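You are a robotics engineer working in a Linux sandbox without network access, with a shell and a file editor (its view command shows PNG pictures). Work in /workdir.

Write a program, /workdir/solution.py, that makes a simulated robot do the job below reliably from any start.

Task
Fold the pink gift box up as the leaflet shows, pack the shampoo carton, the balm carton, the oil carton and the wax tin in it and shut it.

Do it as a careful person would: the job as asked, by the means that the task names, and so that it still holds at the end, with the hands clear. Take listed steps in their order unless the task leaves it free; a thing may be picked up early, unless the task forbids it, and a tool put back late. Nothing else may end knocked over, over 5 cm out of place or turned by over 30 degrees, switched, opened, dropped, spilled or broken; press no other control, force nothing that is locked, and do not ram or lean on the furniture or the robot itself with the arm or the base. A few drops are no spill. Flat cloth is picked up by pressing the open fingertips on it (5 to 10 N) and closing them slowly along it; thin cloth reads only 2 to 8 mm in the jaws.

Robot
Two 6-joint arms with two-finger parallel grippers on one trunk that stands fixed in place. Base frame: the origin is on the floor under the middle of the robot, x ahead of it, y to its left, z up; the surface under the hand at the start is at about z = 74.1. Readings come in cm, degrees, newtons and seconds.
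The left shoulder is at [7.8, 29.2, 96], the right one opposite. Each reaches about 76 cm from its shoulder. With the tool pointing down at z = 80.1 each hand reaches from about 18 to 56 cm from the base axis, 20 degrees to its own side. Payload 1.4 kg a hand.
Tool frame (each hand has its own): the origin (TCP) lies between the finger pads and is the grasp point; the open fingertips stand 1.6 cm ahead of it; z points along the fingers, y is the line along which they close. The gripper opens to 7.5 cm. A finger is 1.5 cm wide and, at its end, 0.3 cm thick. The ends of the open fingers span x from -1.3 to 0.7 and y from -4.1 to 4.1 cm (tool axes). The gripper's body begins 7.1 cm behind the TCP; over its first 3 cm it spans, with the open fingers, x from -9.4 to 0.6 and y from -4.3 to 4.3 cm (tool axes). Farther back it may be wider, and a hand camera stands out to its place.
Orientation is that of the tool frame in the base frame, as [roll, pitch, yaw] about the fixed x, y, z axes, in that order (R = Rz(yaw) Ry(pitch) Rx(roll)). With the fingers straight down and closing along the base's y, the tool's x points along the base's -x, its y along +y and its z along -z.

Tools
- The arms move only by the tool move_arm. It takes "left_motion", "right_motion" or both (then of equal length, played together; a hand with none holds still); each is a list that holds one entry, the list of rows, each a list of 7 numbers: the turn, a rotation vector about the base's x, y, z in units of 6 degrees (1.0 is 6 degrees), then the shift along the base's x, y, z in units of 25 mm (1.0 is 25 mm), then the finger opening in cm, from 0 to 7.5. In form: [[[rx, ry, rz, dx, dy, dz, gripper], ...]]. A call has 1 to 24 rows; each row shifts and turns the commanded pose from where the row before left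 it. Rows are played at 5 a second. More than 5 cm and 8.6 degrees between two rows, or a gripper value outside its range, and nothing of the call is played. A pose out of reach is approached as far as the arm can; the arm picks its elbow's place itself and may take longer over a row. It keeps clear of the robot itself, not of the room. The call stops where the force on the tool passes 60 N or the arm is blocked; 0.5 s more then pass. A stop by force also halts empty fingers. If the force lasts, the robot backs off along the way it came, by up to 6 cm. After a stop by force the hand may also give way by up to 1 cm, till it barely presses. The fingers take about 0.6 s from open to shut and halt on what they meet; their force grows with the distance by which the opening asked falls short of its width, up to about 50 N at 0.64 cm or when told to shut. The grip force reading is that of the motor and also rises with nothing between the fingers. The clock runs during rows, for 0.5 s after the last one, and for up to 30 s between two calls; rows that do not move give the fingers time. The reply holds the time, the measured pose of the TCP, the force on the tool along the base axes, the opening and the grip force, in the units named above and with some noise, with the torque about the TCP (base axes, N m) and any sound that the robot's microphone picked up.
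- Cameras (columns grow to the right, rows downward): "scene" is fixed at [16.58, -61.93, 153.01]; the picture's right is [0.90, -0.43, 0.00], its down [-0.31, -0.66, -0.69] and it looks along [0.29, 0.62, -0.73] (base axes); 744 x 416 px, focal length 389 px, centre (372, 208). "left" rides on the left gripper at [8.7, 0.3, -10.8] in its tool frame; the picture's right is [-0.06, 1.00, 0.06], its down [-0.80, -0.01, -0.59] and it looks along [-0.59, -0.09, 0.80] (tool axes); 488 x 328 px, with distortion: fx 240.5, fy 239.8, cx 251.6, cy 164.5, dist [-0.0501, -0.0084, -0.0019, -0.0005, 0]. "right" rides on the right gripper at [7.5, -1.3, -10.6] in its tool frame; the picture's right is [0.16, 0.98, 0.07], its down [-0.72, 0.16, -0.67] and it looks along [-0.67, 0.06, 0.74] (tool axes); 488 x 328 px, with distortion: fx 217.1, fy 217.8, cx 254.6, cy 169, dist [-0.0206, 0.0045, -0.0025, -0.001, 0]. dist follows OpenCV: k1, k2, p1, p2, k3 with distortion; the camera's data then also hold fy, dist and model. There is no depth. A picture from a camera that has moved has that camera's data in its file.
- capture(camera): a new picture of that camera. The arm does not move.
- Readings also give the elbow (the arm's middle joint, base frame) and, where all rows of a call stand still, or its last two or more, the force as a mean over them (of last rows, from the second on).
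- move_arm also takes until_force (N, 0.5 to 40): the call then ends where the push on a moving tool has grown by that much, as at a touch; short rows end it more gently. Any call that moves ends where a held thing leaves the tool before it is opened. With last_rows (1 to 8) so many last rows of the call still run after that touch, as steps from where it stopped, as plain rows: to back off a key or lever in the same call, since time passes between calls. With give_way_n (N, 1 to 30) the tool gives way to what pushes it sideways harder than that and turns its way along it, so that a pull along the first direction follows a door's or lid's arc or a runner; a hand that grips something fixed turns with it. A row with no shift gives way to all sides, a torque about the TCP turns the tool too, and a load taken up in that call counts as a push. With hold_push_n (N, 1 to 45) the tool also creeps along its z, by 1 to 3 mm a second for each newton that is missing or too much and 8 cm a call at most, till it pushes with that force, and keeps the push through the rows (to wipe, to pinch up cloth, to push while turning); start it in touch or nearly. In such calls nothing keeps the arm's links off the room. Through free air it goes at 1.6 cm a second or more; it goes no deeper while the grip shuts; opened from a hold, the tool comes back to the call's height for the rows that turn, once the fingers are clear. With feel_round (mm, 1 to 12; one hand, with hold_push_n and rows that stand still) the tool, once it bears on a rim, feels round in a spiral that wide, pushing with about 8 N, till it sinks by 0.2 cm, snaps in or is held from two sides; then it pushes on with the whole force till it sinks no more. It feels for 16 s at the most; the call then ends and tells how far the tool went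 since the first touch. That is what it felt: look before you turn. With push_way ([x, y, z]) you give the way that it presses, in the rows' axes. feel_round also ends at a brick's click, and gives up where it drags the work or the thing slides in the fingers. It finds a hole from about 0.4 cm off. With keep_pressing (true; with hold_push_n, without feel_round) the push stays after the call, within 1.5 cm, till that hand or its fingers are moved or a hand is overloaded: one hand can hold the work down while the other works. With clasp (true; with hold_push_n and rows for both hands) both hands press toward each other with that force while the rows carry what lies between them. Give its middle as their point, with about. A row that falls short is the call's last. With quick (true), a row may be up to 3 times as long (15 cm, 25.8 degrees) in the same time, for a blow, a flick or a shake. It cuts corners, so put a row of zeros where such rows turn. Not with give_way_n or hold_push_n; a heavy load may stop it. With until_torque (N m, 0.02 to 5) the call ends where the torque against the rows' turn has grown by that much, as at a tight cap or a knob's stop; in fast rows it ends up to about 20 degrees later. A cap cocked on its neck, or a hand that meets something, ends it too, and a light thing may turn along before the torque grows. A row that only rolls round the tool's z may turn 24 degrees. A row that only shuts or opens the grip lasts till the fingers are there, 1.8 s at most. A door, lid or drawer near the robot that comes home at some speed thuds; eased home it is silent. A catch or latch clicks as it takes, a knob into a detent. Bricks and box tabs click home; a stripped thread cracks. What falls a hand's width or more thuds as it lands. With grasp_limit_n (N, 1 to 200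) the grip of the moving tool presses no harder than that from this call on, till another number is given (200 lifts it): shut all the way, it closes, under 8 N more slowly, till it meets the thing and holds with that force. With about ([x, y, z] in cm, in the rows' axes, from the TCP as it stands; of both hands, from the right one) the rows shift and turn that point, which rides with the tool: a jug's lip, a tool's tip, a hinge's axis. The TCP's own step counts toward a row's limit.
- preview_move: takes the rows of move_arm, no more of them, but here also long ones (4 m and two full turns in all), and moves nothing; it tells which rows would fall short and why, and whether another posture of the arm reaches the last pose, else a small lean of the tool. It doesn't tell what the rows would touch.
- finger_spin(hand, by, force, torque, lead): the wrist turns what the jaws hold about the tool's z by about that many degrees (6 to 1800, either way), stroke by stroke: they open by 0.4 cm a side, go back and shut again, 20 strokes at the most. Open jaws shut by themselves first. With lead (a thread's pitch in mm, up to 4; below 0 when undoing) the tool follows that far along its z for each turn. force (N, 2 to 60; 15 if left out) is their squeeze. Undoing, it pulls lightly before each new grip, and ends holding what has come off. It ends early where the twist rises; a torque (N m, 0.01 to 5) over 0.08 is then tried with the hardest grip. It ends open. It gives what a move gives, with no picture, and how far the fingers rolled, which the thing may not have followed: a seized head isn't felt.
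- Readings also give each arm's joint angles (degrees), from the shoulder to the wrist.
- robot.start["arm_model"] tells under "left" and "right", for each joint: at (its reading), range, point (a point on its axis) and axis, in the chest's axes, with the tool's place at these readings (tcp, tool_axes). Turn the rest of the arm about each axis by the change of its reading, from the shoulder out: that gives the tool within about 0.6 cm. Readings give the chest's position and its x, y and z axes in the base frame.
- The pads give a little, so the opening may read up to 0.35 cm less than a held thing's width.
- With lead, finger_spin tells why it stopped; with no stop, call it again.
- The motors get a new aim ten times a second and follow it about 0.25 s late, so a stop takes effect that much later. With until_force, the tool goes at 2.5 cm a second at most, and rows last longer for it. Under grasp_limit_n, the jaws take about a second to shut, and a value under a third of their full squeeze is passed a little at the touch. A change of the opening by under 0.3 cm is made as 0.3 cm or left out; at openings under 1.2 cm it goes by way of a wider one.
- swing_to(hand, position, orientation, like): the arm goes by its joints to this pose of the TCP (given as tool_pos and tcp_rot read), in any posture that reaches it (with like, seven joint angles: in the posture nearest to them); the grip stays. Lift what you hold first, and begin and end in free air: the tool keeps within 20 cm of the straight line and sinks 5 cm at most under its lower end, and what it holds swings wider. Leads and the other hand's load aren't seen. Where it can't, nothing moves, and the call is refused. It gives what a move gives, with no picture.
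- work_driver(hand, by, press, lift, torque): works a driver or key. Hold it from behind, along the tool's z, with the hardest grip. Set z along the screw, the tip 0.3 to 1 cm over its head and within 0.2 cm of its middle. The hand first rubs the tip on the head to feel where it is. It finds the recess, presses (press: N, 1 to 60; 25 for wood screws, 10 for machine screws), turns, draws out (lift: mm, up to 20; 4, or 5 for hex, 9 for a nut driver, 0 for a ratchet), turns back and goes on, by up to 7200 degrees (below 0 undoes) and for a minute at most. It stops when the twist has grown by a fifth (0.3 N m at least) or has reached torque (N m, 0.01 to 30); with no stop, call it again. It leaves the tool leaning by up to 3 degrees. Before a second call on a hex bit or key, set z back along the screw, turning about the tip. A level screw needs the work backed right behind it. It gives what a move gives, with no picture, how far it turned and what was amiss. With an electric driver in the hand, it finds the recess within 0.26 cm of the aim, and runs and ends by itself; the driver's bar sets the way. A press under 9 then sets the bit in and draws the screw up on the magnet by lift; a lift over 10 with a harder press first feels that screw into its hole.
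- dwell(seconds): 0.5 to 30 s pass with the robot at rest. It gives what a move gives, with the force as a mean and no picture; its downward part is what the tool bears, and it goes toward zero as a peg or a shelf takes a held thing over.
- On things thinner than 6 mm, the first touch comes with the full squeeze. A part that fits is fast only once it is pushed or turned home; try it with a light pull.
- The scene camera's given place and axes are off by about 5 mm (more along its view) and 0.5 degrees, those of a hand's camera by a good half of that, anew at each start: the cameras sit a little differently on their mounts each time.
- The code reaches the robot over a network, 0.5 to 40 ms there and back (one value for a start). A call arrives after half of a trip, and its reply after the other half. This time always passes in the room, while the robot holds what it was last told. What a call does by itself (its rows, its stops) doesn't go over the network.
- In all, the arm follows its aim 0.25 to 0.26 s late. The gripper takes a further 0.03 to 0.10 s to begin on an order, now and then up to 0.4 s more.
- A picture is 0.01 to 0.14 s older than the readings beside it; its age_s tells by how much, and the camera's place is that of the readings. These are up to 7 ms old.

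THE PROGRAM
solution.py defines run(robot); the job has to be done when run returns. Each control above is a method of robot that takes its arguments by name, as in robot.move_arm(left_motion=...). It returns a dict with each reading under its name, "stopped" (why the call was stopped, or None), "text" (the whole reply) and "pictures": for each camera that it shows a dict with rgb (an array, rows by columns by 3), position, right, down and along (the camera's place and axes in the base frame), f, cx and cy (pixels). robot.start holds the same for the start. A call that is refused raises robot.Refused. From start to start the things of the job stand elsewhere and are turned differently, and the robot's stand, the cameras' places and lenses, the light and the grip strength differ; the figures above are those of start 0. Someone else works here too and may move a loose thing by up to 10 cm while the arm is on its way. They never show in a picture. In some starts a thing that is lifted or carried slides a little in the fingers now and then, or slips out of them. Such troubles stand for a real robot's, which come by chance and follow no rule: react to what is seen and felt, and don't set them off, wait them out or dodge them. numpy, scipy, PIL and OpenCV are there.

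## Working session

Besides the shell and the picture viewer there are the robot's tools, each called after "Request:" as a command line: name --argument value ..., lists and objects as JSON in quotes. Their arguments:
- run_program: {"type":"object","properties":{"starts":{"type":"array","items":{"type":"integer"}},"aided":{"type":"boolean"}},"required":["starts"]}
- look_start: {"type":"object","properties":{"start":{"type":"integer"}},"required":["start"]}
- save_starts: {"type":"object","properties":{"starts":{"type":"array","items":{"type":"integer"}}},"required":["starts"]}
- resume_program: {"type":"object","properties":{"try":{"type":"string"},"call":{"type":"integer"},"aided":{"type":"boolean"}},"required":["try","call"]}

Start 0 reads:
clock: 0.0
left_tool_pos: [28.76, 17.35, 99.53]
left_tcp_rot: [-179.8, 0.9, 179.9]
left_ft_force: [0.8, 0.6, -0.8]
left_ft_torque: [0.01, 0.01, -0.02]
left_grip_width: 7.5
left_gripper_force: 0.0
left_joint angles: [25.1, 5.2, 0.0, 95.5, 78.4, 90.1, 25.0]
left_elbow: [9.99, 28.1, 122.3]
right_tool_pos: [26.26, -7.84, 97.91]
right_tcp_rot: [-179.9, 0.2, -179.9]
right_ft_force: [-0.1, 0.4, 0.2]
right_ft_torque: [0.01, -0.03, 0.0]
right_grip_width: 7.5
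right_gripper_force: 0.0
right_joint angles: [42.1, 12.9, 0.0, 90.3, 76.7, 90.3, 42.0]
right_elbow: [11.91, -24.7, 121.69]
chest position: [-0.0, -0.0, 96.0]
chest axes: [[1.0, -0.0002, 0.0], [0.0002, 1.0, 0.0], [0.0, 0.0, 1.0]]
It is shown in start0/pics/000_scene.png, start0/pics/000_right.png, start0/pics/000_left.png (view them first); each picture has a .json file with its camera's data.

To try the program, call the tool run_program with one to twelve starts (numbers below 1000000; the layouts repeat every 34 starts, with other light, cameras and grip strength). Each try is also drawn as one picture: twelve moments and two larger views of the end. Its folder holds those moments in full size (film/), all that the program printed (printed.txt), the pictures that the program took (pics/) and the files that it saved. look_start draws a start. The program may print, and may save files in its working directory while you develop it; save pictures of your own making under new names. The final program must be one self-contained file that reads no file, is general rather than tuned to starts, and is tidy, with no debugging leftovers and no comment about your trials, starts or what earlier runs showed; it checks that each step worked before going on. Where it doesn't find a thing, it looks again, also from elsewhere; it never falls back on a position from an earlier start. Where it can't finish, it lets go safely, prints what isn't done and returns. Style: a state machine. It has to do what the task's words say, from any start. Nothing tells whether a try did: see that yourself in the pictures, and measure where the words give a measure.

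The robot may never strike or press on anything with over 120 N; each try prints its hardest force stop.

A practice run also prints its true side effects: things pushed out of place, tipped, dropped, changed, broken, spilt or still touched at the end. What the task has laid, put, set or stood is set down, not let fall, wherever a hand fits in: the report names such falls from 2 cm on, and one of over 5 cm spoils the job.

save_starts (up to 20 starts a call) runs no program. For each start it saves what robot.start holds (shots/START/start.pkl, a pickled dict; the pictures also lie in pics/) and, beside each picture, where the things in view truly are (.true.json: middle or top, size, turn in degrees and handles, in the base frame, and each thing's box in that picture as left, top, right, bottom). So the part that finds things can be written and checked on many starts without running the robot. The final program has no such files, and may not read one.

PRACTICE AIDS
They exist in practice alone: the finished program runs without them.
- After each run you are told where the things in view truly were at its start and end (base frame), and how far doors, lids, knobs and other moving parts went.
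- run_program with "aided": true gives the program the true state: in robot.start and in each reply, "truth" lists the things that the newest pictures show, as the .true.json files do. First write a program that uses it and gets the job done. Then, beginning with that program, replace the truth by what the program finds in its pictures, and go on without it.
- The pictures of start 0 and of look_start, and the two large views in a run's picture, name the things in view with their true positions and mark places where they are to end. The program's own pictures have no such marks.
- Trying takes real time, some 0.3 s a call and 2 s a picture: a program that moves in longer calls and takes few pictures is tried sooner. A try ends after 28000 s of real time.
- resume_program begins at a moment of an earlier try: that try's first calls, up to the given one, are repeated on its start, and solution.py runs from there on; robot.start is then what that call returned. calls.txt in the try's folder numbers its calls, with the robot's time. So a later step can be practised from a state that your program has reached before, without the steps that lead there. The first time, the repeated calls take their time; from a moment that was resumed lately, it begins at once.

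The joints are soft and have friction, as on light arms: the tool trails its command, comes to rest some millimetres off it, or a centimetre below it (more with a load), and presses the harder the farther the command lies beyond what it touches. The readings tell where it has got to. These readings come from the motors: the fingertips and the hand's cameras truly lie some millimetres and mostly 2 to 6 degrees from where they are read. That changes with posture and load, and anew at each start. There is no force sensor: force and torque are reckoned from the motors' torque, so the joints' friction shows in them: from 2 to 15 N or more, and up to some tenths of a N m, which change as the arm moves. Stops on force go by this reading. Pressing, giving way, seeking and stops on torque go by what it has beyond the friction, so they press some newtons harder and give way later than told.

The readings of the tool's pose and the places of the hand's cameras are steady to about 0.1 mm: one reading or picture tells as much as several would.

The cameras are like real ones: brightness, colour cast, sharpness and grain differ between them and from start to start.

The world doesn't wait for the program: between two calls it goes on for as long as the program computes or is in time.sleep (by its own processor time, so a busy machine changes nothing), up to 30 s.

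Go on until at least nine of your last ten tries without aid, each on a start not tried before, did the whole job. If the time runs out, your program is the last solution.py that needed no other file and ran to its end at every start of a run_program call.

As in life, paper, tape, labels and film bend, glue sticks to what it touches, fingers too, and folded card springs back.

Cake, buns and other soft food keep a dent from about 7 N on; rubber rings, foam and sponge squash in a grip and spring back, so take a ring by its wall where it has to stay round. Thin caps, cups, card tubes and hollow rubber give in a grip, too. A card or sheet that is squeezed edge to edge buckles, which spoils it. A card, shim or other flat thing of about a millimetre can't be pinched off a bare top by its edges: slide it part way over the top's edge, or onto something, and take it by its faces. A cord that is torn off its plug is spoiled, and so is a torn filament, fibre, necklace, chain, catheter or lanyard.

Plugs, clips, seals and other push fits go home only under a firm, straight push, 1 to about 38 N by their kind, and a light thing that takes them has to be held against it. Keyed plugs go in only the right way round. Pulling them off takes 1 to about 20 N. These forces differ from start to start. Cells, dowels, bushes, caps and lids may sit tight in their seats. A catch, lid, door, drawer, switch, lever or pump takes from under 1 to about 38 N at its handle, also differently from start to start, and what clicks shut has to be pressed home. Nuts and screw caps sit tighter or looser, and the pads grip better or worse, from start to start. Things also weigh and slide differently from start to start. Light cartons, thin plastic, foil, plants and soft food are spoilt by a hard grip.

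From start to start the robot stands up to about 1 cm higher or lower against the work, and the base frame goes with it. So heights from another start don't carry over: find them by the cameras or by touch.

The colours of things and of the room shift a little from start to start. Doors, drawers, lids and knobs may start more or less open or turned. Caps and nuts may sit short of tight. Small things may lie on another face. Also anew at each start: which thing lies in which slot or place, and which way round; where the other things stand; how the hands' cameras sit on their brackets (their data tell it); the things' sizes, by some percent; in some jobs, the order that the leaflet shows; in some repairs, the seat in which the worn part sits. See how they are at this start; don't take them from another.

```bash
cd /workdir; ls -laR . | head -50; cat start0/pics/*.json; nproc; free -g; python3 -c "import cv2, scipy, numpy; print(cv2.__version__, scipy.__version__, numpy.__version__)"; pip list 2>/dev/null | head -80
```

```text
.:
total 16
drwxr-xr-x  4 agent agent 4096 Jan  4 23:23 .
drwxr-xr-x 22 root  root  4096 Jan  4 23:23 ..
drwxr-xr-x  2 agent agent 4096 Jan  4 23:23 pics
drwxr-xr-x  3 agent agent 4096 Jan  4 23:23 start0

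./pics:
total 8
drwxr-xr-x 2 agent agent 4096 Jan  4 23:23 .
drwxr-xr-x 4 agent agent 4096 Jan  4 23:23 ..

./start0:
total 12
drwxr-xr-x 3 agent agent 4096 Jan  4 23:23 .
drwxr-xr-x 4 agent agent 4096 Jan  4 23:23 ..
drwxr-xr-x 2 agent agent 4096 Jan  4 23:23 pics

./start0/pics:
total 1004
drwxr-xr-x 2 agent agent   4096 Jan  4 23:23 .
drwxr-xr-x 3 agent agent   4096 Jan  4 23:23 ..
-rw-r--r-- 1 agent agent    278 Jan  1  1970 000_left.json
-rw-r--r-- 1 agent agent 235018 Jan  1  1970 000_left.png
-rw-r--r-- 1 agent agent    274 Jan  1  1970 000_right.json
-rw-r--r-- 1 agent agent 245237 Jan  1  1970 000_right.png
-rw-r--r-- 1 agent agent    196 Jan  1  1970 000_scene.json
-rw-r--r-- 1 agent agent 521255 Jan  1  1970 000_scene.png
{"position": [19.9, 17.74, 110.22], "right": [0.0666, 0.9955, -0.0668], "down": [0.7953, -0.0126, 0.6061], "along": [0.6025, -0.0935, -0.7926], "f": 240.5, "cx": 251.6, "cy": 164.5, "fy": 239.8, "dist": [-0.0501, -0.0084, -0.0019, -0.0005, 0], "model": "radial", "age_s": 0.083}{"position": [18.7, -9.12, 108.44], "right": [-0.1595, 0.9846, -0.0715], "down": [0.721, 0.1656, 0.6728], "along": [0.6743, 0.0557, -0.7363], "f": 217.1, "cx": 254.6, "cy": 169.0, "fy": 217.8, "dist": [-0.0206, 0.0045, -0.0025, -0.001, 0], "model": "radial", "age_s": 0.074}{"position": [16.58, -61.93, 153.01], "right": [0.9032, -0.4293, 0.0], "down": [-0.3119, -0.6562, -0.6872], "along": [0.295, 0.6206, -0.7265], "f": 389.3, "cx": 372.0, "cy": 208.0, "age_s": 0.077}2
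               total        used        free      shared  buff/cache   available
Mem:               3           0           3           0           0           3
Swap:              0           0           0
4.12.0 1.16.1 2.3.5
```

View /workdir/start0/pics/000_scene.png

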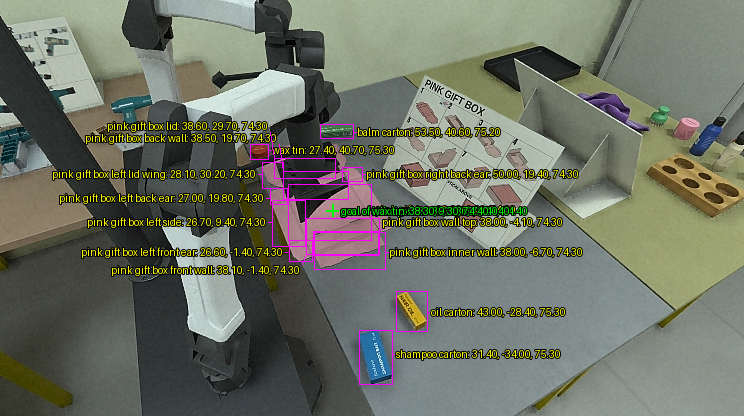

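View /workdir/start0/pics/000_right.png

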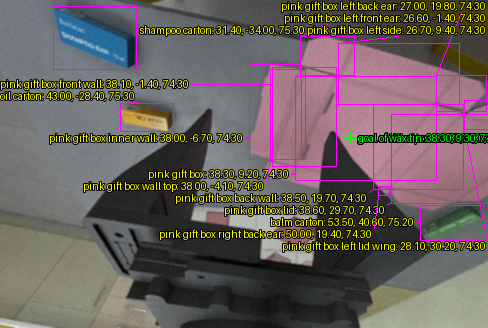

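View /workdir/start0/pics/000_left.png

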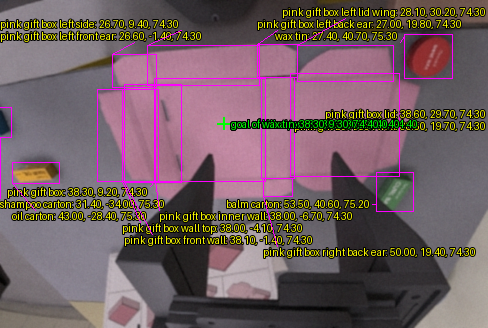

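Request:
save_starts --starts '[0,1,2,3,4,5,6,7,8,9,10,11,12,13,14,15,16,17,18,19]'

```text
shots/0: start.pkl, pics/000_scene.true.json, pics/000_right.true.json, pics/000_left.true.json
shots/1: start.pkl, pics/000_scene.true.json, pics/000_right.true.json, pics/000_left.true.json
shots/2: start.pkl, pics/000_scene.true.json, pics/000_right.true.json, pics/000_left.true.json
shots/3: start.pkl, pics/000_scene.true.json, pics/000_right.true.json, pics/000_left.true.json
shots/4: start.pkl, pics/000_scene.true.json, pics/000_right.true.json, pics/000_left.true.json
shots/5: start.pkl, pics/000_scene.true.json, pics/000_right.true.json, pics/000_left.true.json
shots/6: start.pkl, pics/000_scene.true.json, pics/000_right.true.json, pics/000_left.true.json
shots/7: start.pkl, pics/000_scene.true.json, pics/000_right.true.json, pics/000_left.true.json
shots/8: start.pkl, pics/000_scene.true.json, pics/000_right.true.json, pics/000_left.true.json
shots/9: start.pkl, pics/000_scene.true.json, pics/000_right.true.json, pics/000_left.true.json
shots/10: start.pkl, pics/000_scene.true.json, pics/000_right.true.json, pics/000_left.true.json
shots/11: start.pkl, pics/000_scene.true.json, pics/000_right.true.json, pics/000_left.true.json
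shots/12: start.pkl, pics/000_scene.true.json, pics/000_right.true.json, pics/000_left.true.json
shots/13: start.pkl, pics/000_scene.true.json, pics/000_right.true.json, pics/000_left.true.json
shots/14: start.pkl, pics/000_scene.true.json, pics/000_right.true.json, pics/000_left.true.json
shots/15: start.pkl, pics/000_scene.true.json, pics/000_right.true.json, pics/000_left.true.json
shots/16: start.pkl, pics/000_scene.true.json, pics/000_right.true.json, pics/000_left.true.json
shots/17: start.pkl, pics/000_scene.true.json, pics/000_right.true.json, pics/000_left.true.json
shots/18: start.pkl, pics/000_scene.true.json, pics/000_right.true.json, pics/000_left.true.json
shots/19: start.pkl, pics/000_scene.true.json, pics/000_right.true.json, pics/000_left.true.json
```

```bash
cd /workdir; ls -R shots/0; cat shots/0/pics/000_scene.true.json; echo; python3 -c "
import pickle
s=pickle.load(open('shots/0/start.pkl','rb'))
for k,v in s.items():
    if k=='pictures':
        for c,p in v.items(): print(c,{a:(b if a!='rgb' else b.shape) for a,b in p.items()})
    else: print(k,':',v)
"
```

```text
shots/0:
pics
start.pkl

shots/0/pics:
000_left.json
000_left.png
000_left.true.json
000_right.json
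000_right.png
000_right.true.json
000_scene.json
000_scene.png
000_scene.true.json
{"time_s": 0.0, "things": [{"name": "pink gift box", "centre": [38.3, 9.2, 74.3], "size": [18.3, 16.3, 0.3], "yaw": -1.0, "tilt": 0, "foot_top_z": [74.1, 74.4], "box": [288, 184, 371, 240]}, {"name": "shampoo carton", "centre": [31.4, -34.0, 75.3], "size": [9.6, 4.2, 2.3], "yaw": 80.0, "tilt": 0, "foot_top_z": [74.1, 76.5], "box": [359, 330, 392, 384]}, {"name": "pink gift box inside", "top": [38.3, 9.3, 74.4], "size": [15.6, 12.6], "yaw": -1.0}, {"name": "balm carton", "centre": [53.5, 40.6, 75.2], "size": [11.1, 3.8, 2.1], "yaw": -16.0, "tilt": 0, "foot_top_z": [74.1, 76.3], "box": [320, 124, 353, 138]}, {"name": "oil carton", "centre": [43.0, -28.4, 75.3], "size": [8.2, 2.7, 2.3], "yaw": -88.0, "tilt": 0, "foot_top_z": [74.1, 76.5], "box": [396, 291, 427, 331]}, {"name": "wax tin", "centre": [27.4, 40.7, 75.3], "size": [5.2, 5.2, 2.4], "yaw": -11.0, "tilt": 0, "foot_top_z": [74.1, 76.5], "box": [250, 144, 268, 159]}, {"name": "pink gift box left front ear", "centre": [26.6, -1.4, 74.3], "handles": [[27.5, -3.7, 74.3]], "moves": "turns", "axis": [-1.0, 0.02, 0.0], "pivot": [26.5, 1.6, 74.3], "now": -0.0, "shut_open": [90.0, 0.0], "box": [289, 240, 312, 261]}, {"name": "pink gift box left back ear", "centre": [27.0, 19.8, 74.3], "handles": [[28.0, 21.8, 74.3]], "moves": "turns", "axis": [1.0, -0.02, 0.0], "pivot": [26.8, 17.2, 74.3], "now": 0.0, "shut_open": [90.0, 0.0], "box": [270, 188, 287, 204]}, {"name": "pink gift box inner wall", "centre": [38.0, -6.7, 74.3], "handles": [[37.9, -8.2, 74.3]], "moves": "turns", "axis": [-1.0, 0.02, 0.0], "pivot": [38.0, -4.4, 74.3], "now": 0.0, "shut_open": [90.0, 0.0], "box": [314, 232, 385, 269]}, {"name": "pink gift box wall top", "centre": [38.0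, -4.1, 74.3], "moves": "turns", "axis": [-1.0, 0.02, 0.0], "pivot": [38.0, -3.7, 74.3], "now": -0.0, "shut_open": [90.0, 0.0], "box": [313, 231, 378, 255]}, {"name": "pink gift box left side", "centre": [26.7, 9.4, 74.3], "moves": "turns", "axis": [0.02, 1.0, 0.0], "pivot": [29.1, 9.3, 74.3], "now": 0.0, "shut_open": [90.0, 0.0], "box": [272, 200, 305, 246]}, {"name": "pink gift box back wall", "centre": [38.5, 19.7, 74.3], "moves": "turns", "axis": [1.0, -0.02, 0.0], "pivot": [38.4, 17.3, 74.3], "now": -0.0, "shut_open": [90.0, 0.0], "box": [283, 171, 348, 199]}, {"name": "pink gift box front wall", "centre": [38.1, -1.4, 74.3], "moves": "turns", "axis": [-1.0, 0.02, 0.0], "pivot": [38.1, 1.0, 74.3], "now": -0.0, "shut_open": [90.0, 0.0], "box": [306, 218, 379, 254]}, {"name": "pink gift box left lid wing", "centre": [28.1, 30.2, 74.3], "handles": [[26.9, 31.3, 74.3]], "moves": "turns", "axis": [0.02, 1.0, 0.0], "pivot": [29.9, 29.9, 74.3], "now": 0.0, "shut_open": [90.0, 0.0], "box": [262, 162, 283, 188]}, {"name": "pink gift box lid", "centre": [38.6, 29.7, 74.3], "moves": "turns", "axis": [1.0, -0.02, 0.0], "pivot": [38.5, 22.0, 74.3], "now": 0.0, "shut_open": [90.0, 0.0], "box": [274, 158, 335, 178]}, {"name": "pink gift box right back ear", "centre": [50.0, 19.4, 74.3], "handles": [[49.6, 21.4, 74.3]], "moves": "turns", "axis": [1.0, -0.02, 0.0], "pivot": [50.0, 16.8, 74.3], "now": 0.0, "shut_open": [90.0, 0.0], "box": [342, 167, 362, 181]}]}
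stopped : None
text : clock: 0.0
left_tool_pos: [28.76, 17.35, 99.53]
left_tcp_rot: [-179.8, 0.9, 179.9]
left_ft_force: [0.8, 0.6, -0.8]
left_ft_torque: [0.01, 0.01, -0.02]
left_grip_width: 7.5
left_gripper_force: 0.0
left_joint angles: [25.1, 5.2, 0.0, 95.5, 78.4, 90.1, 25.0]
left_elbow: [9.99, 28.1, 122.3]
right_tool_pos: [26.26, -7.84, 97.91]
right_tcp_rot: [-179.9, 0.2, -179.9]
right_ft_force: [-0.1, 0.4, 0.2]
right_ft_torque: [0.01, -0.03, 0.0]
right_grip_width: 7.5
right_gripper_force: 0.0
right_joint angles: [42.1, 12.9, 0.0, 90.3, 76.7, 90.3, 42.0]
right_elbow: [11.91, -24.7, 121.69]
chest position: [-0.0, -0.0, 96.0]
chest axes: [[1.0, -0.0002, 0.0], [0.0002, 1.0, 0.0], [0.0, 0.0, 1.0]]
clock : 0.0
left_tool_pos : [28.76, 17.35, 99.53]
left_tcp_rot : [-179.8, 0.9, 179.9]
left_ft_force : [0.8, 0.6, -0.8]
left_ft_torque : [0.01, 0.01, -0.02]
left_grip_width : 7.5
left_gripper_force : 0.0
left_joint angles : [25.1, 5.2, 0.0, 95.5, 78.4, 90.1, 25.0]
left_elbow : [9.99, 28.1, 122.3]
right_tool_pos : [26.26, -7.84, 97.91]
right_tcp_rot : [-179.9, 0.2, -179.9]
right_ft_force : [-0.1, 0.4, 0.2]
right_ft_torque : [0.01, -0.03, 0.0]
right_grip_width : 7.5
right_gripper_force : 0.0
right_joint angles : [42.1, 12.9, 0.0, 90.3, 76.7, 90.3, 42.0]
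right_elbow : [11.91, -24.7, 121.69]
chest position : [-0.0, -0.0, 96.0]
chest axes : [[1.0, -0.0002, 0.0], [0.0002, 1.0, 0.0], [0.0, 0.0, 1.0]]
scene {'position': array([ 16.58, -61.93, 153.01]), 'right': array([ 0.9032, -0.4293,  0.    ]), 'down': array([-0.3119, -0.6562, -0.6872]), 'along': array([ 0.295 ,  0.6206, -0.7265]), 'f': 389.3, 'cx': 372.0, 'cy': 208.0, 'age_s': 0.077, 'rgb': (416, 744, 3)}
right {'position': array([ 18.7 ,  -9.12, 108.44]), 'right': array([-0.1595,  0.9846, -0.0715]), 'down': array([0.721 , 0.1656, 0.6728]), 'along': array([ 0.6743,  0.0557, -0.7363]), 'f': 217.1, 'cx': 254.6, 'cy': 169.0, 'fy': 217.8, 'dist': array([-0.0206,  0.0045, -0.0025, -0.001 ,  0.    ]), 'model': 'radial', 'age_s': 0.074, 'rgb': (328, 488, 3)}
left {'position': array([ 19.9 ,  17.74, 110.22]), 'right': array([ 0.0666,  0.9955, -0.0668]), 'down': array([ 0.7953, -0.0126,  0.6061]), 'along': array([ 0.6025, -0.0935, -0.7926]), 'f': 240.5, 'cx': 251.6, 'cy': 164.5, 'fy': 239.8, 'dist': array([-0.0501, -0.0084, -0.0019, -0.0005,  0.    ]), 'model': 'radial', 'age_s': 0.083, 'rgb': (328, 488, 3)}
arm_model : {'left': {'at': [25.05, 5.22, 0.0, 95.5, 78.37, 90.14, 24.98], 'range': [[-148.0, 173.0], [-88.0, 118.0], [0.0, 0.0], [2.0, 175.0], [-88.0, 88.0], [2.0, 178.0], [-118.0, 118.0]], 'point': [[6.0, 30.0, -4.09], [7.81, 29.15, 0.0], [7.81, 29.15, 0.0], [9.99, 28.13, 26.29], [32.81, 17.47, 27.63], [36.49, 15.75, 20.29], [32.97, 17.41, 16.7]], 'axis': [[0.0, 0.0, -1.0], [0.4234, 0.9059, 0.0], [0.0, 0.0, 0.0], [0.4234, 0.9059, 0.0], [0.4234, 0.9059, 0.0], [0.9058, -0.4234, 0.0157], [-0.0153, 0.0044, 0.9999]], 'slides': [False, False, False, False, False, False, False], 'tcp': [28.77, 17.35, 3.53], 'tool_axes': [[-0.9999, 0.0011, -0.0153], [0.0012, 1.0, -0.0043], [0.0153, -0.0044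, -0.9999]]}, 'right': {'at': [42.1, 12.94, 0.0, 90.3, 76.68, 90.25, 41.99], 'range': [[-148.0, 173.0], [-88.0, 118.0], [0.0, 0.0], [2.0, 175.0], [-88.0, 88.0], [2.0, 178.0], [-118.0, 118.0]], 'point': [[6.0, -30.0, -4.09], [7.48, -28.66, 0.0], [7.48, -28.66, 0.0], [11.87, -24.69, 25.73], [30.58, -7.78, 25.96], [33.52, -5.13, 18.56], [30.61, -7.78, 15.03]], 'axis': [[0.0, 0.0, 1.0], [-0.6705, 0.7419, 0.0], [0.0, 0.0, 0.0], [-0.6705, 0.7419, 0.0], [-0.6705, 0.7419, 0.0], [-0.7419, -0.6705, -0.0013], [0.0039, -0.0024, -1.0]], 'slides': [False, False, False, False, False, False, False], 'tcp': [26.26, -7.82, 1.91], 'tool_axes': [[-1.0, -0.0019, -0.0039], [-0.0019, 1.0, -0.0024], [0.0039, -0.0024, -1.0]]}}
```

```bash
cd /workdir; mkdir -p v; python3 -c "
import pickle,cv2
s=pickle.load(open('shots/0/start.pkl','rb'))
im=s['pictures']['scene']['rgb'][:,:,::-1]
cv2.imwrite('v/a.png',cv2.resize(im[60:290,230:590],None,fx=4,fy=4,interpolation=cv2.INTER_CUBIC))
"
```

```text
(no output)
```

View /workdir/v/a.png

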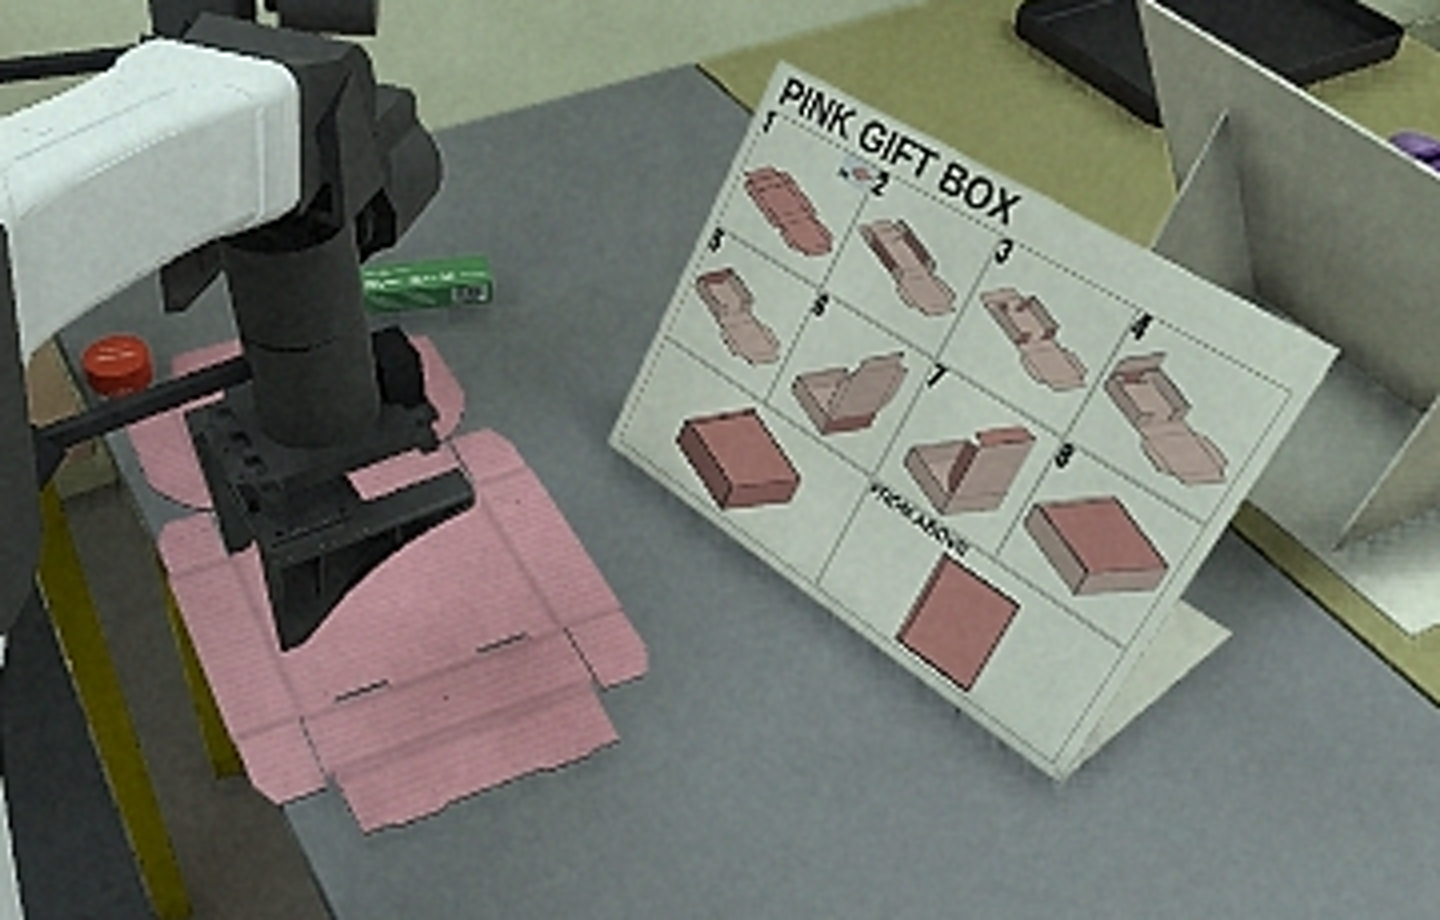

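```bash
cd /workdir; python3 -c "
import pickle,cv2,numpy as np,json
ims=[]
for i in range(12):
    s=pickle.load(open(f'shots/{i}/start.pkl','rb'))
    im=s['pictures']['scene']['rgb'][:,:,::-1].copy()
    cv2.putText(im,str(i),(150,30),0,1,(0,0,255),2)
    ims.append(im[:,120:660])
cv2.imwrite('v/a.png',np.vstack([np.hstack(ims[i:i+3]) for i in range(0,12,3)]))
for i in range(20):
    T={}
    for c in ['scene','left','right']:
        for t in json.load(open(f'shots/{i}/pics/000_{c}.true.json'))['things']: T[t['name']]=t
    print(i)
    for n,t in T.items():
        if 'size' in t: print('   ',n,t.get('centre',t.get('top')),t['size'],t['yaw'])
"
```

```text
0
    pink gift box [38.3, 9.2, 74.3] [18.3, 16.3, 0.3] -1.0
    shampoo carton [31.4, -34.0, 75.3] [9.6, 4.2, 2.3] 80.0
    pink gift box inside [38.3, 9.3, 74.4] [15.6, 12.6] -1.0
    balm carton [53.5, 40.6, 75.2] [11.1, 3.8, 2.1] -16.0
    oil carton [43.0, -28.4, 75.3] [8.2, 2.7, 2.3] -88.0
    wax tin [27.4, 40.7, 75.3] [5.2, 5.2, 2.4] -11.0
1
    pink gift box [50.0, -9.0, 74.9] [18.3, 16.3, 0.3] -7.0
    shampoo carton [46.9, -35.9, 75.9] [9.2, 4.1, 2.2] 14.0
    pink gift box inside [50.0, -8.9, 75.1] [15.6, 12.6] -7.0
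    balm carton [45.9, -46.4, 76.0] [11.2, 3.8, 2.3] 150.0
    oil carton [56.2, 32.2, 75.9] [7.6, 2.5, 2.2] -156.0
    wax tin [35.9, 27.6, 76.0] [5.2, 5.2, 2.3] -88.0
2
    pink gift box [42.8, 0.7, 74.9] [18.3, 16.3, 0.3] 31.0
    shampoo carton [45.7, -30.6, 75.9] [10.0, 4.4, 2.2] -92.0
    pink gift box inside [42.7, 0.9, 75.1] [15.6, 12.6] 31.0
    balm carton [48.9, 32.6, 76.0] [10.8, 3.7, 2.3] 150.0
    oil carton [31.9, -34.5, 75.8] [8.1, 2.6, 2.1] 99.0
    wax tin [33.0, 38.3, 75.9] [5.5, 5.5, 2.2] 8.0
3
    pink gift box [49.9, -13.9, 73.2] [18.3, 16.3, 0.3] -13.0
    shampoo carton [48.1, -49.8, 74.1] [10.1, 4.4, 2.2] -139.0
    pink gift box inside [50.0, -13.7, 73.3] [15.6, 12.6] -13.0
    balm carton [37.9, -40.8, 74.2] [10.3, 3.5, 2.4] 71.0
    oil carton [46.8, 24.7, 74.2] [7.6, 2.5, 2.4] -68.0
    wax tin [65.0, 21.3, 74.1] [5.4, 5.4, 2.2] -34.0
4
    pink gift box [42.9, -15.9, 74.1] [18.3, 16.3, 0.3] 40.0
    shampoo carton [27.5, -46.8, 75.1] [10.0, 4.4, 2.4] 63.0
    pink gift box inside [42.7, -15.8, 74.2] [15.6, 12.6] 40.0
    balm carton [49.3, 21.2, 75.1] [10.7, 3.7, 2.3] 8.0
    oil carton [43.6, -40.2, 75.0] [8.6, 2.8, 2.1] 5.0
    wax tin [43.3, 31.5, 75.1] [5.5, 5.5, 2.3] 161.0
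5
    pink gift box [40.0, -7.2, 74.2] [18.3, 16.3, 0.3] -10.0
    shampoo carton [45.3, -40.8, 75.1] [10.6, 4.7, 2.1] 113.0
    pink gift box inside [40.0, -7.0, 74.4] [15.6, 12.6] -10.0
    balm carton [60.4, 30.3, 75.1] [10.7, 3.7, 2.1] -35.0
    oil carton [32.7, -31.3, 75.3] [8.1, 2.6, 2.3] -137.0
    wax tin [35.8, 35.1, 75.1] [5.5, 5.5, 2.1] -53.0
6
    pink gift box [50.7, 5.0, 74.1] [18.3, 16.3, 0.3] 0.0
    shampoo carton [42.9, 43.4, 75.0] [9.8, 4.3, 2.1] 44.0
    pink gift box inside [50.7, 5.2, 74.3] [15.6, 12.6] 0.0
    balm carton [38.0, -36.3, 75.1] [10.6, 3.6, 2.2] -124.0
    oil carton [59.1, -35.0, 75.1] [7.7, 2.5, 2.3] 164.0
    wax tin [32.5, -5.3, 75.1] [5.3, 5.3, 2.2] -33.0
7
    pink gift box [42.9, -13.0, 73.2] [18.3, 16.3, 0.3] -7.0
    shampoo carton [51.4, 25.7, 74.2] [10.3, 4.5, 2.2] 101.0
    pink gift box inside [42.9, -12.8, 73.4] [15.6, 12.6] -7.0
    balm carton [32.1, -44.4, 74.2] [11.1, 3.8, 2.3] 142.0
    oil carton [49.6, -45.5, 74.2] [7.8, 2.5, 2.2] 173.0
    wax tin [32.4, 30.9, 74.1] [5.6, 5.6, 2.1] 36.0
8
    pink gift box [53.9, -14.6, 73.5] [18.3, 16.3, 0.3] 36.0
    shampoo carton [68.3, -41.2, 74.6] [10.8, 4.7, 2.3] 58.0
    pink gift box inside [53.8, -14.5, 73.7] [15.6, 12.6] 36.0
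    balm carton [50.3, -45.9, 74.5] [11.1, 3.8, 2.2] -24.0
    oil carton [56.4, 24.3, 74.5] [7.7, 2.5, 2.3] -87.0
    wax tin [70.7, 24.6, 74.5] [5.5, 5.5, 2.3] -178.0
9
    pink gift box [49.7, -18.2, 73.7] [18.3, 16.3, 0.3] 14.0
    shampoo carton [53.4, -48.6, 74.6] [9.5, 4.2, 2.2] -161.0
    pink gift box inside [49.7, -18.0, 73.9] [15.6, 12.6] 14.0
    balm carton [37.5, -41.7, 74.7] [10.8, 3.7, 2.2] 120.0
    oil carton [52.2, 34.4, 74.7] [8.5, 2.8, 2.2] -68.0
    wax tin [42.3, 24.9, 74.6] [4.9, 4.9, 2.0] -5.0
10
    pink gift box [49.1, -3.3, 74.3] [18.3, 16.3, 0.3] -25.0
    shampoo carton [59.8, 34.5, 75.3] [10.4, 4.6, 2.3] 145.0
    pink gift box inside [49.2, -3.1, 74.4] [15.6, 12.6] -25.0
    balm carton [49.3, -42.1, 75.3] [10.1, 3.5, 2.3] 165.0
    oil carton [42.2, -31.2, 75.3] [8.4, 2.7, 2.3] -137.0
    wax tin [33.8, 32.2, 75.2] [4.9, 4.9, 2.0] -25.0
11
    pink gift box [43.3, 3.4, 73.7] [18.3, 16.3, 0.3] 14.0
    shampoo carton [36.1, -24.9, 74.7] [9.7, 4.3, 2.3] 71.0
    pink gift box inside [43.3, 3.5, 73.9] [15.6, 12.6] 14.0
    balm carton [55.3, -28.3, 74.7] [11.3, 3.9, 2.2] 140.0
    oil carton [28.4, 44.2, 74.6] [7.7, 2.5, 2.1] -133.0
    wax tin [23.3, 48.0, 74.6] [5.6, 5.6, 2.1] 124.0
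12
    pink gift box [43.2, -12.0, 73.8] [18.3, 16.3, 0.3] -9.0
    shampoo carton [52.4, 25.5, 74.6] [10.3, 4.5, 2.0] -31.0
    pink gift box inside [43.3, -11.8, 73.9] [15.6, 12.6] -9.0
    balm carton [34.7, -50.9, 74.7] [10.3, 3.5, 2.2] 110.0
    oil carton [47.2, -51.2, 74.7] [7.4, 2.4, 2.1] 117.0
    wax tin [67.7, 17.7, 74.6] [5.5, 5.5, 2.1] 36.0
13
    pink gift box [43.0, -1.1, 74.2] [18.3, 16.3, 0.3] 48.0
    shampoo carton [44.0, 30.6, 75.2] [9.5, 4.2, 2.4] 113.0
    pink gift box inside [42.9, -1.0, 74.4] [15.6, 12.6] 48.0
    balm carton [39.3, -40.8, 75.1] [11.3, 3.9, 2.1] 122.0
    oil carton [51.8, -31.6, 75.1] [7.6, 2.5, 2.1] -39.0
    wax tin [63.0, 37.8, 75.2] [5.2, 5.2, 2.3] 100.0
14
    pink gift box [39.6, -3.4, 74.2] [18.3, 16.3, 0.3] -9.0
    shampoo carton [37.3, -35.5, 75.2] [10.7, 4.7, 2.3] -90.0
    pink gift box inside [39.6, -3.3, 74.4] [15.6, 12.6] -9.0
    balm carton [54.0, 34.3, 75.1] [11.3, 3.9, 2.1] 18.0
    oil carton [52.1, -31.5, 75.1] [7.8, 2.5, 2.1] -6.0
    wax tin [44.3, 46.0, 75.2] [5.3, 5.3, 2.3] -179.0
15
    pink gift box [43.2, 0.6, 73.3] [18.3, 16.3, 0.3] 1.0
    shampoo carton [47.1, 37.3, 74.3] [10.0, 4.4, 2.4] 18.0
    pink gift box inside [43.2, 0.7, 73.5] [15.6, 12.6] 1.0
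    balm carton [61.7, -30.0, 74.3] [9.7, 3.3, 2.3] 77.0
    oil carton [29.0, -41.9, 74.3] [8.4, 2.7, 2.2] 81.0
    wax tin [27.2, 32.5, 74.3] [5.2, 5.2, 2.3] -140.0
16
    pink gift box [52.4, -5.9, 74.6] [18.3, 16.3, 0.3] 18.0
    shampoo carton [46.8, -35.2, 75.6] [10.4, 4.6, 2.2] 17.0
    pink gift box inside [52.4, -5.8, 74.7] [15.6, 12.6] 18.0
    balm carton [53.8, -45.6, 75.6] [10.1, 3.5, 2.3] -113.0
    oil carton [38.8, 28.0, 75.5] [8.4, 2.7, 2.1] -119.0
    wax tin [40.5, 41.3, 75.5] [5.3, 5.3, 2.2] 147.0
17
    pink gift box [39.1, 1.4, 73.6] [18.3, 16.3, 0.3] 8.0
    shampoo carton [46.1, 48.1, 74.6] [10.6, 4.7, 2.3] 1.0
    pink gift box inside [39.1, 1.5, 73.7] [15.6, 12.6] 8.0
    balm carton [37.9, 40.3, 74.5] [10.8, 3.7, 2.2] -78.0
    oil carton [35.0, -29.3, 74.5] [8.0, 2.6, 2.1] 173.0
    wax tin [29.1, -37.9, 74.5] [5.1, 5.1, 2.2] -119.0
18
    pink gift box [45.5, -14.4, 73.9] [18.3, 16.3, 0.3] 0.0
    shampoo carton [32.2, -38.4, 74.9] [10.0, 4.4, 2.3] -31.0
    pink gift box inside [45.5, -14.2, 74.1] [15.6, 12.6] 0.0
    balm carton [54.6, 23.9, 74.9] [10.3, 3.5, 2.3] -175.0
    oil carton [33.2, -50.2, 74.9] [8.2, 2.7, 2.3] 12.0
    wax tin [26.7, 26.8, 74.9] [5.1, 5.1, 2.3] 161.0
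19
    pink gift box [43.0, 1.0, 74.4] [18.3, 16.3, 0.3] -37.0
    shampoo carton [45.0, -36.3, 75.4] [10.7, 4.7, 2.2] 166.0
    pink gift box inside [43.1, 1.1, 74.6] [15.6, 12.6] -37.0
    balm carton [32.2, -47.1, 75.4] [10.0, 3.4, 2.3] -175.0
    oil carton [36.0, 44.5, 75.5] [7.8, 2.5, 2.4] -77.0
    wax tin [39.8, 29.9, 75.3] [5.0, 5.0, 2.1] 157.0
```

View /workdir/v/a.png

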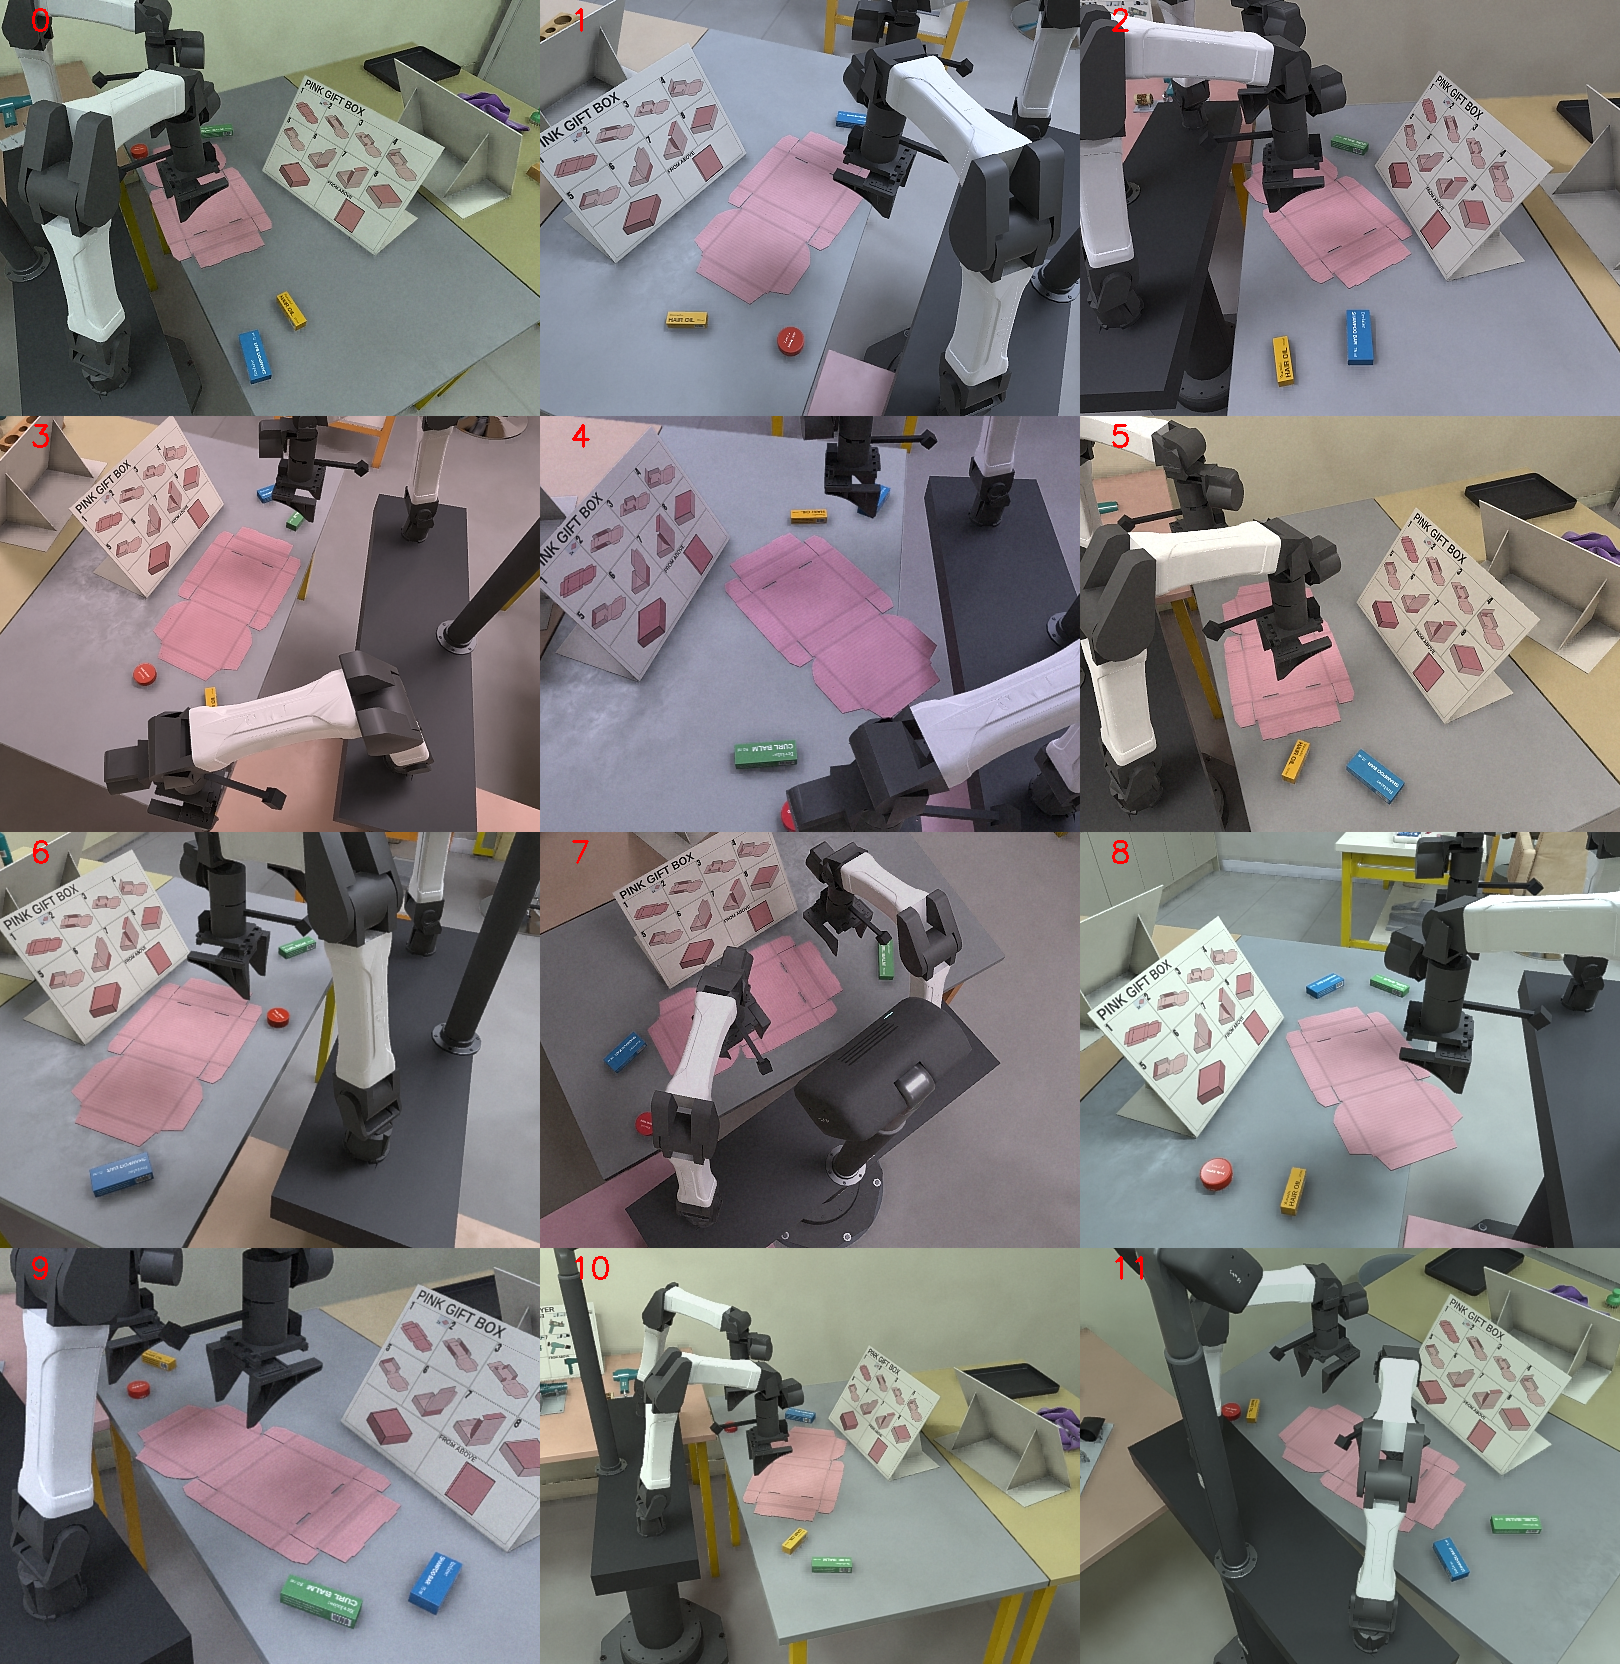

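Request:
save_starts --starts '[20,21,22,23,24,25,26,27,28,29,30,31,32,33,34,35,36,68]'

```text
shots/20: start.pkl, pics/000_scene.true.json, pics/000_right.true.json, pics/000_left.true.json
shots/21: start.pkl, pics/000_scene.true.json, pics/000_right.true.json, pics/000_left.true.json
shots/22: start.pkl, pics/000_scene.true.json, pics/000_right.true.json, pics/000_left.true.json
shots/23: start.pkl, pics/000_scene.true.json, pics/000_right.true.json, pics/000_left.true.json
shots/24: start.pkl, pics/000_scene.true.json, pics/000_right.true.json, pics/000_left.true.json
shots/25: start.pkl, pics/000_scene.true.json, pics/000_right.true.json, pics/000_left.true.json
shots/26: start.pkl, pics/000_scene.true.json, pics/000_right.true.json, pics/000_left.true.json
shots/27: start.pkl, pics/000_scene.true.json, pics/000_right.true.json, pics/000_left.true.json
shots/28: start.pkl, pics/000_scene.true.json, pics/000_right.true.json, pics/000_left.true.json
shots/29: start.pkl, pics/000_scene.true.json, pics/000_right.true.json, pics/000_left.true.json
shots/30: start.pkl, pics/000_scene.true.json, pics/000_right.true.json, pics/000_left.true.json
shots/31: start.pkl, pics/000_scene.true.json, pics/000_right.true.json, pics/000_left.true.json
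shots/32: start.pkl, pics/000_scene.true.json, pics/000_right.true.json, pics/000_left.true.json
shots/33: start.pkl, pics/000_scene.true.json, pics/000_right.true.json, pics/000_left.true.json
shots/34: start.pkl, pics/000_scene.true.json, pics/000_right.true.json, pics/000_left.true.json
shots/35: start.pkl, pics/000_scene.true.json, pics/000_right.true.json, pics/000_left.true.json
shots/36: start.pkl, pics/000_scene.true.json, pics/000_right.true.json, pics/000_left.true.json
shots/68: start.pkl, pics/000_scene.true.json, pics/000_right.true.json, pics/000_left.true.json
```

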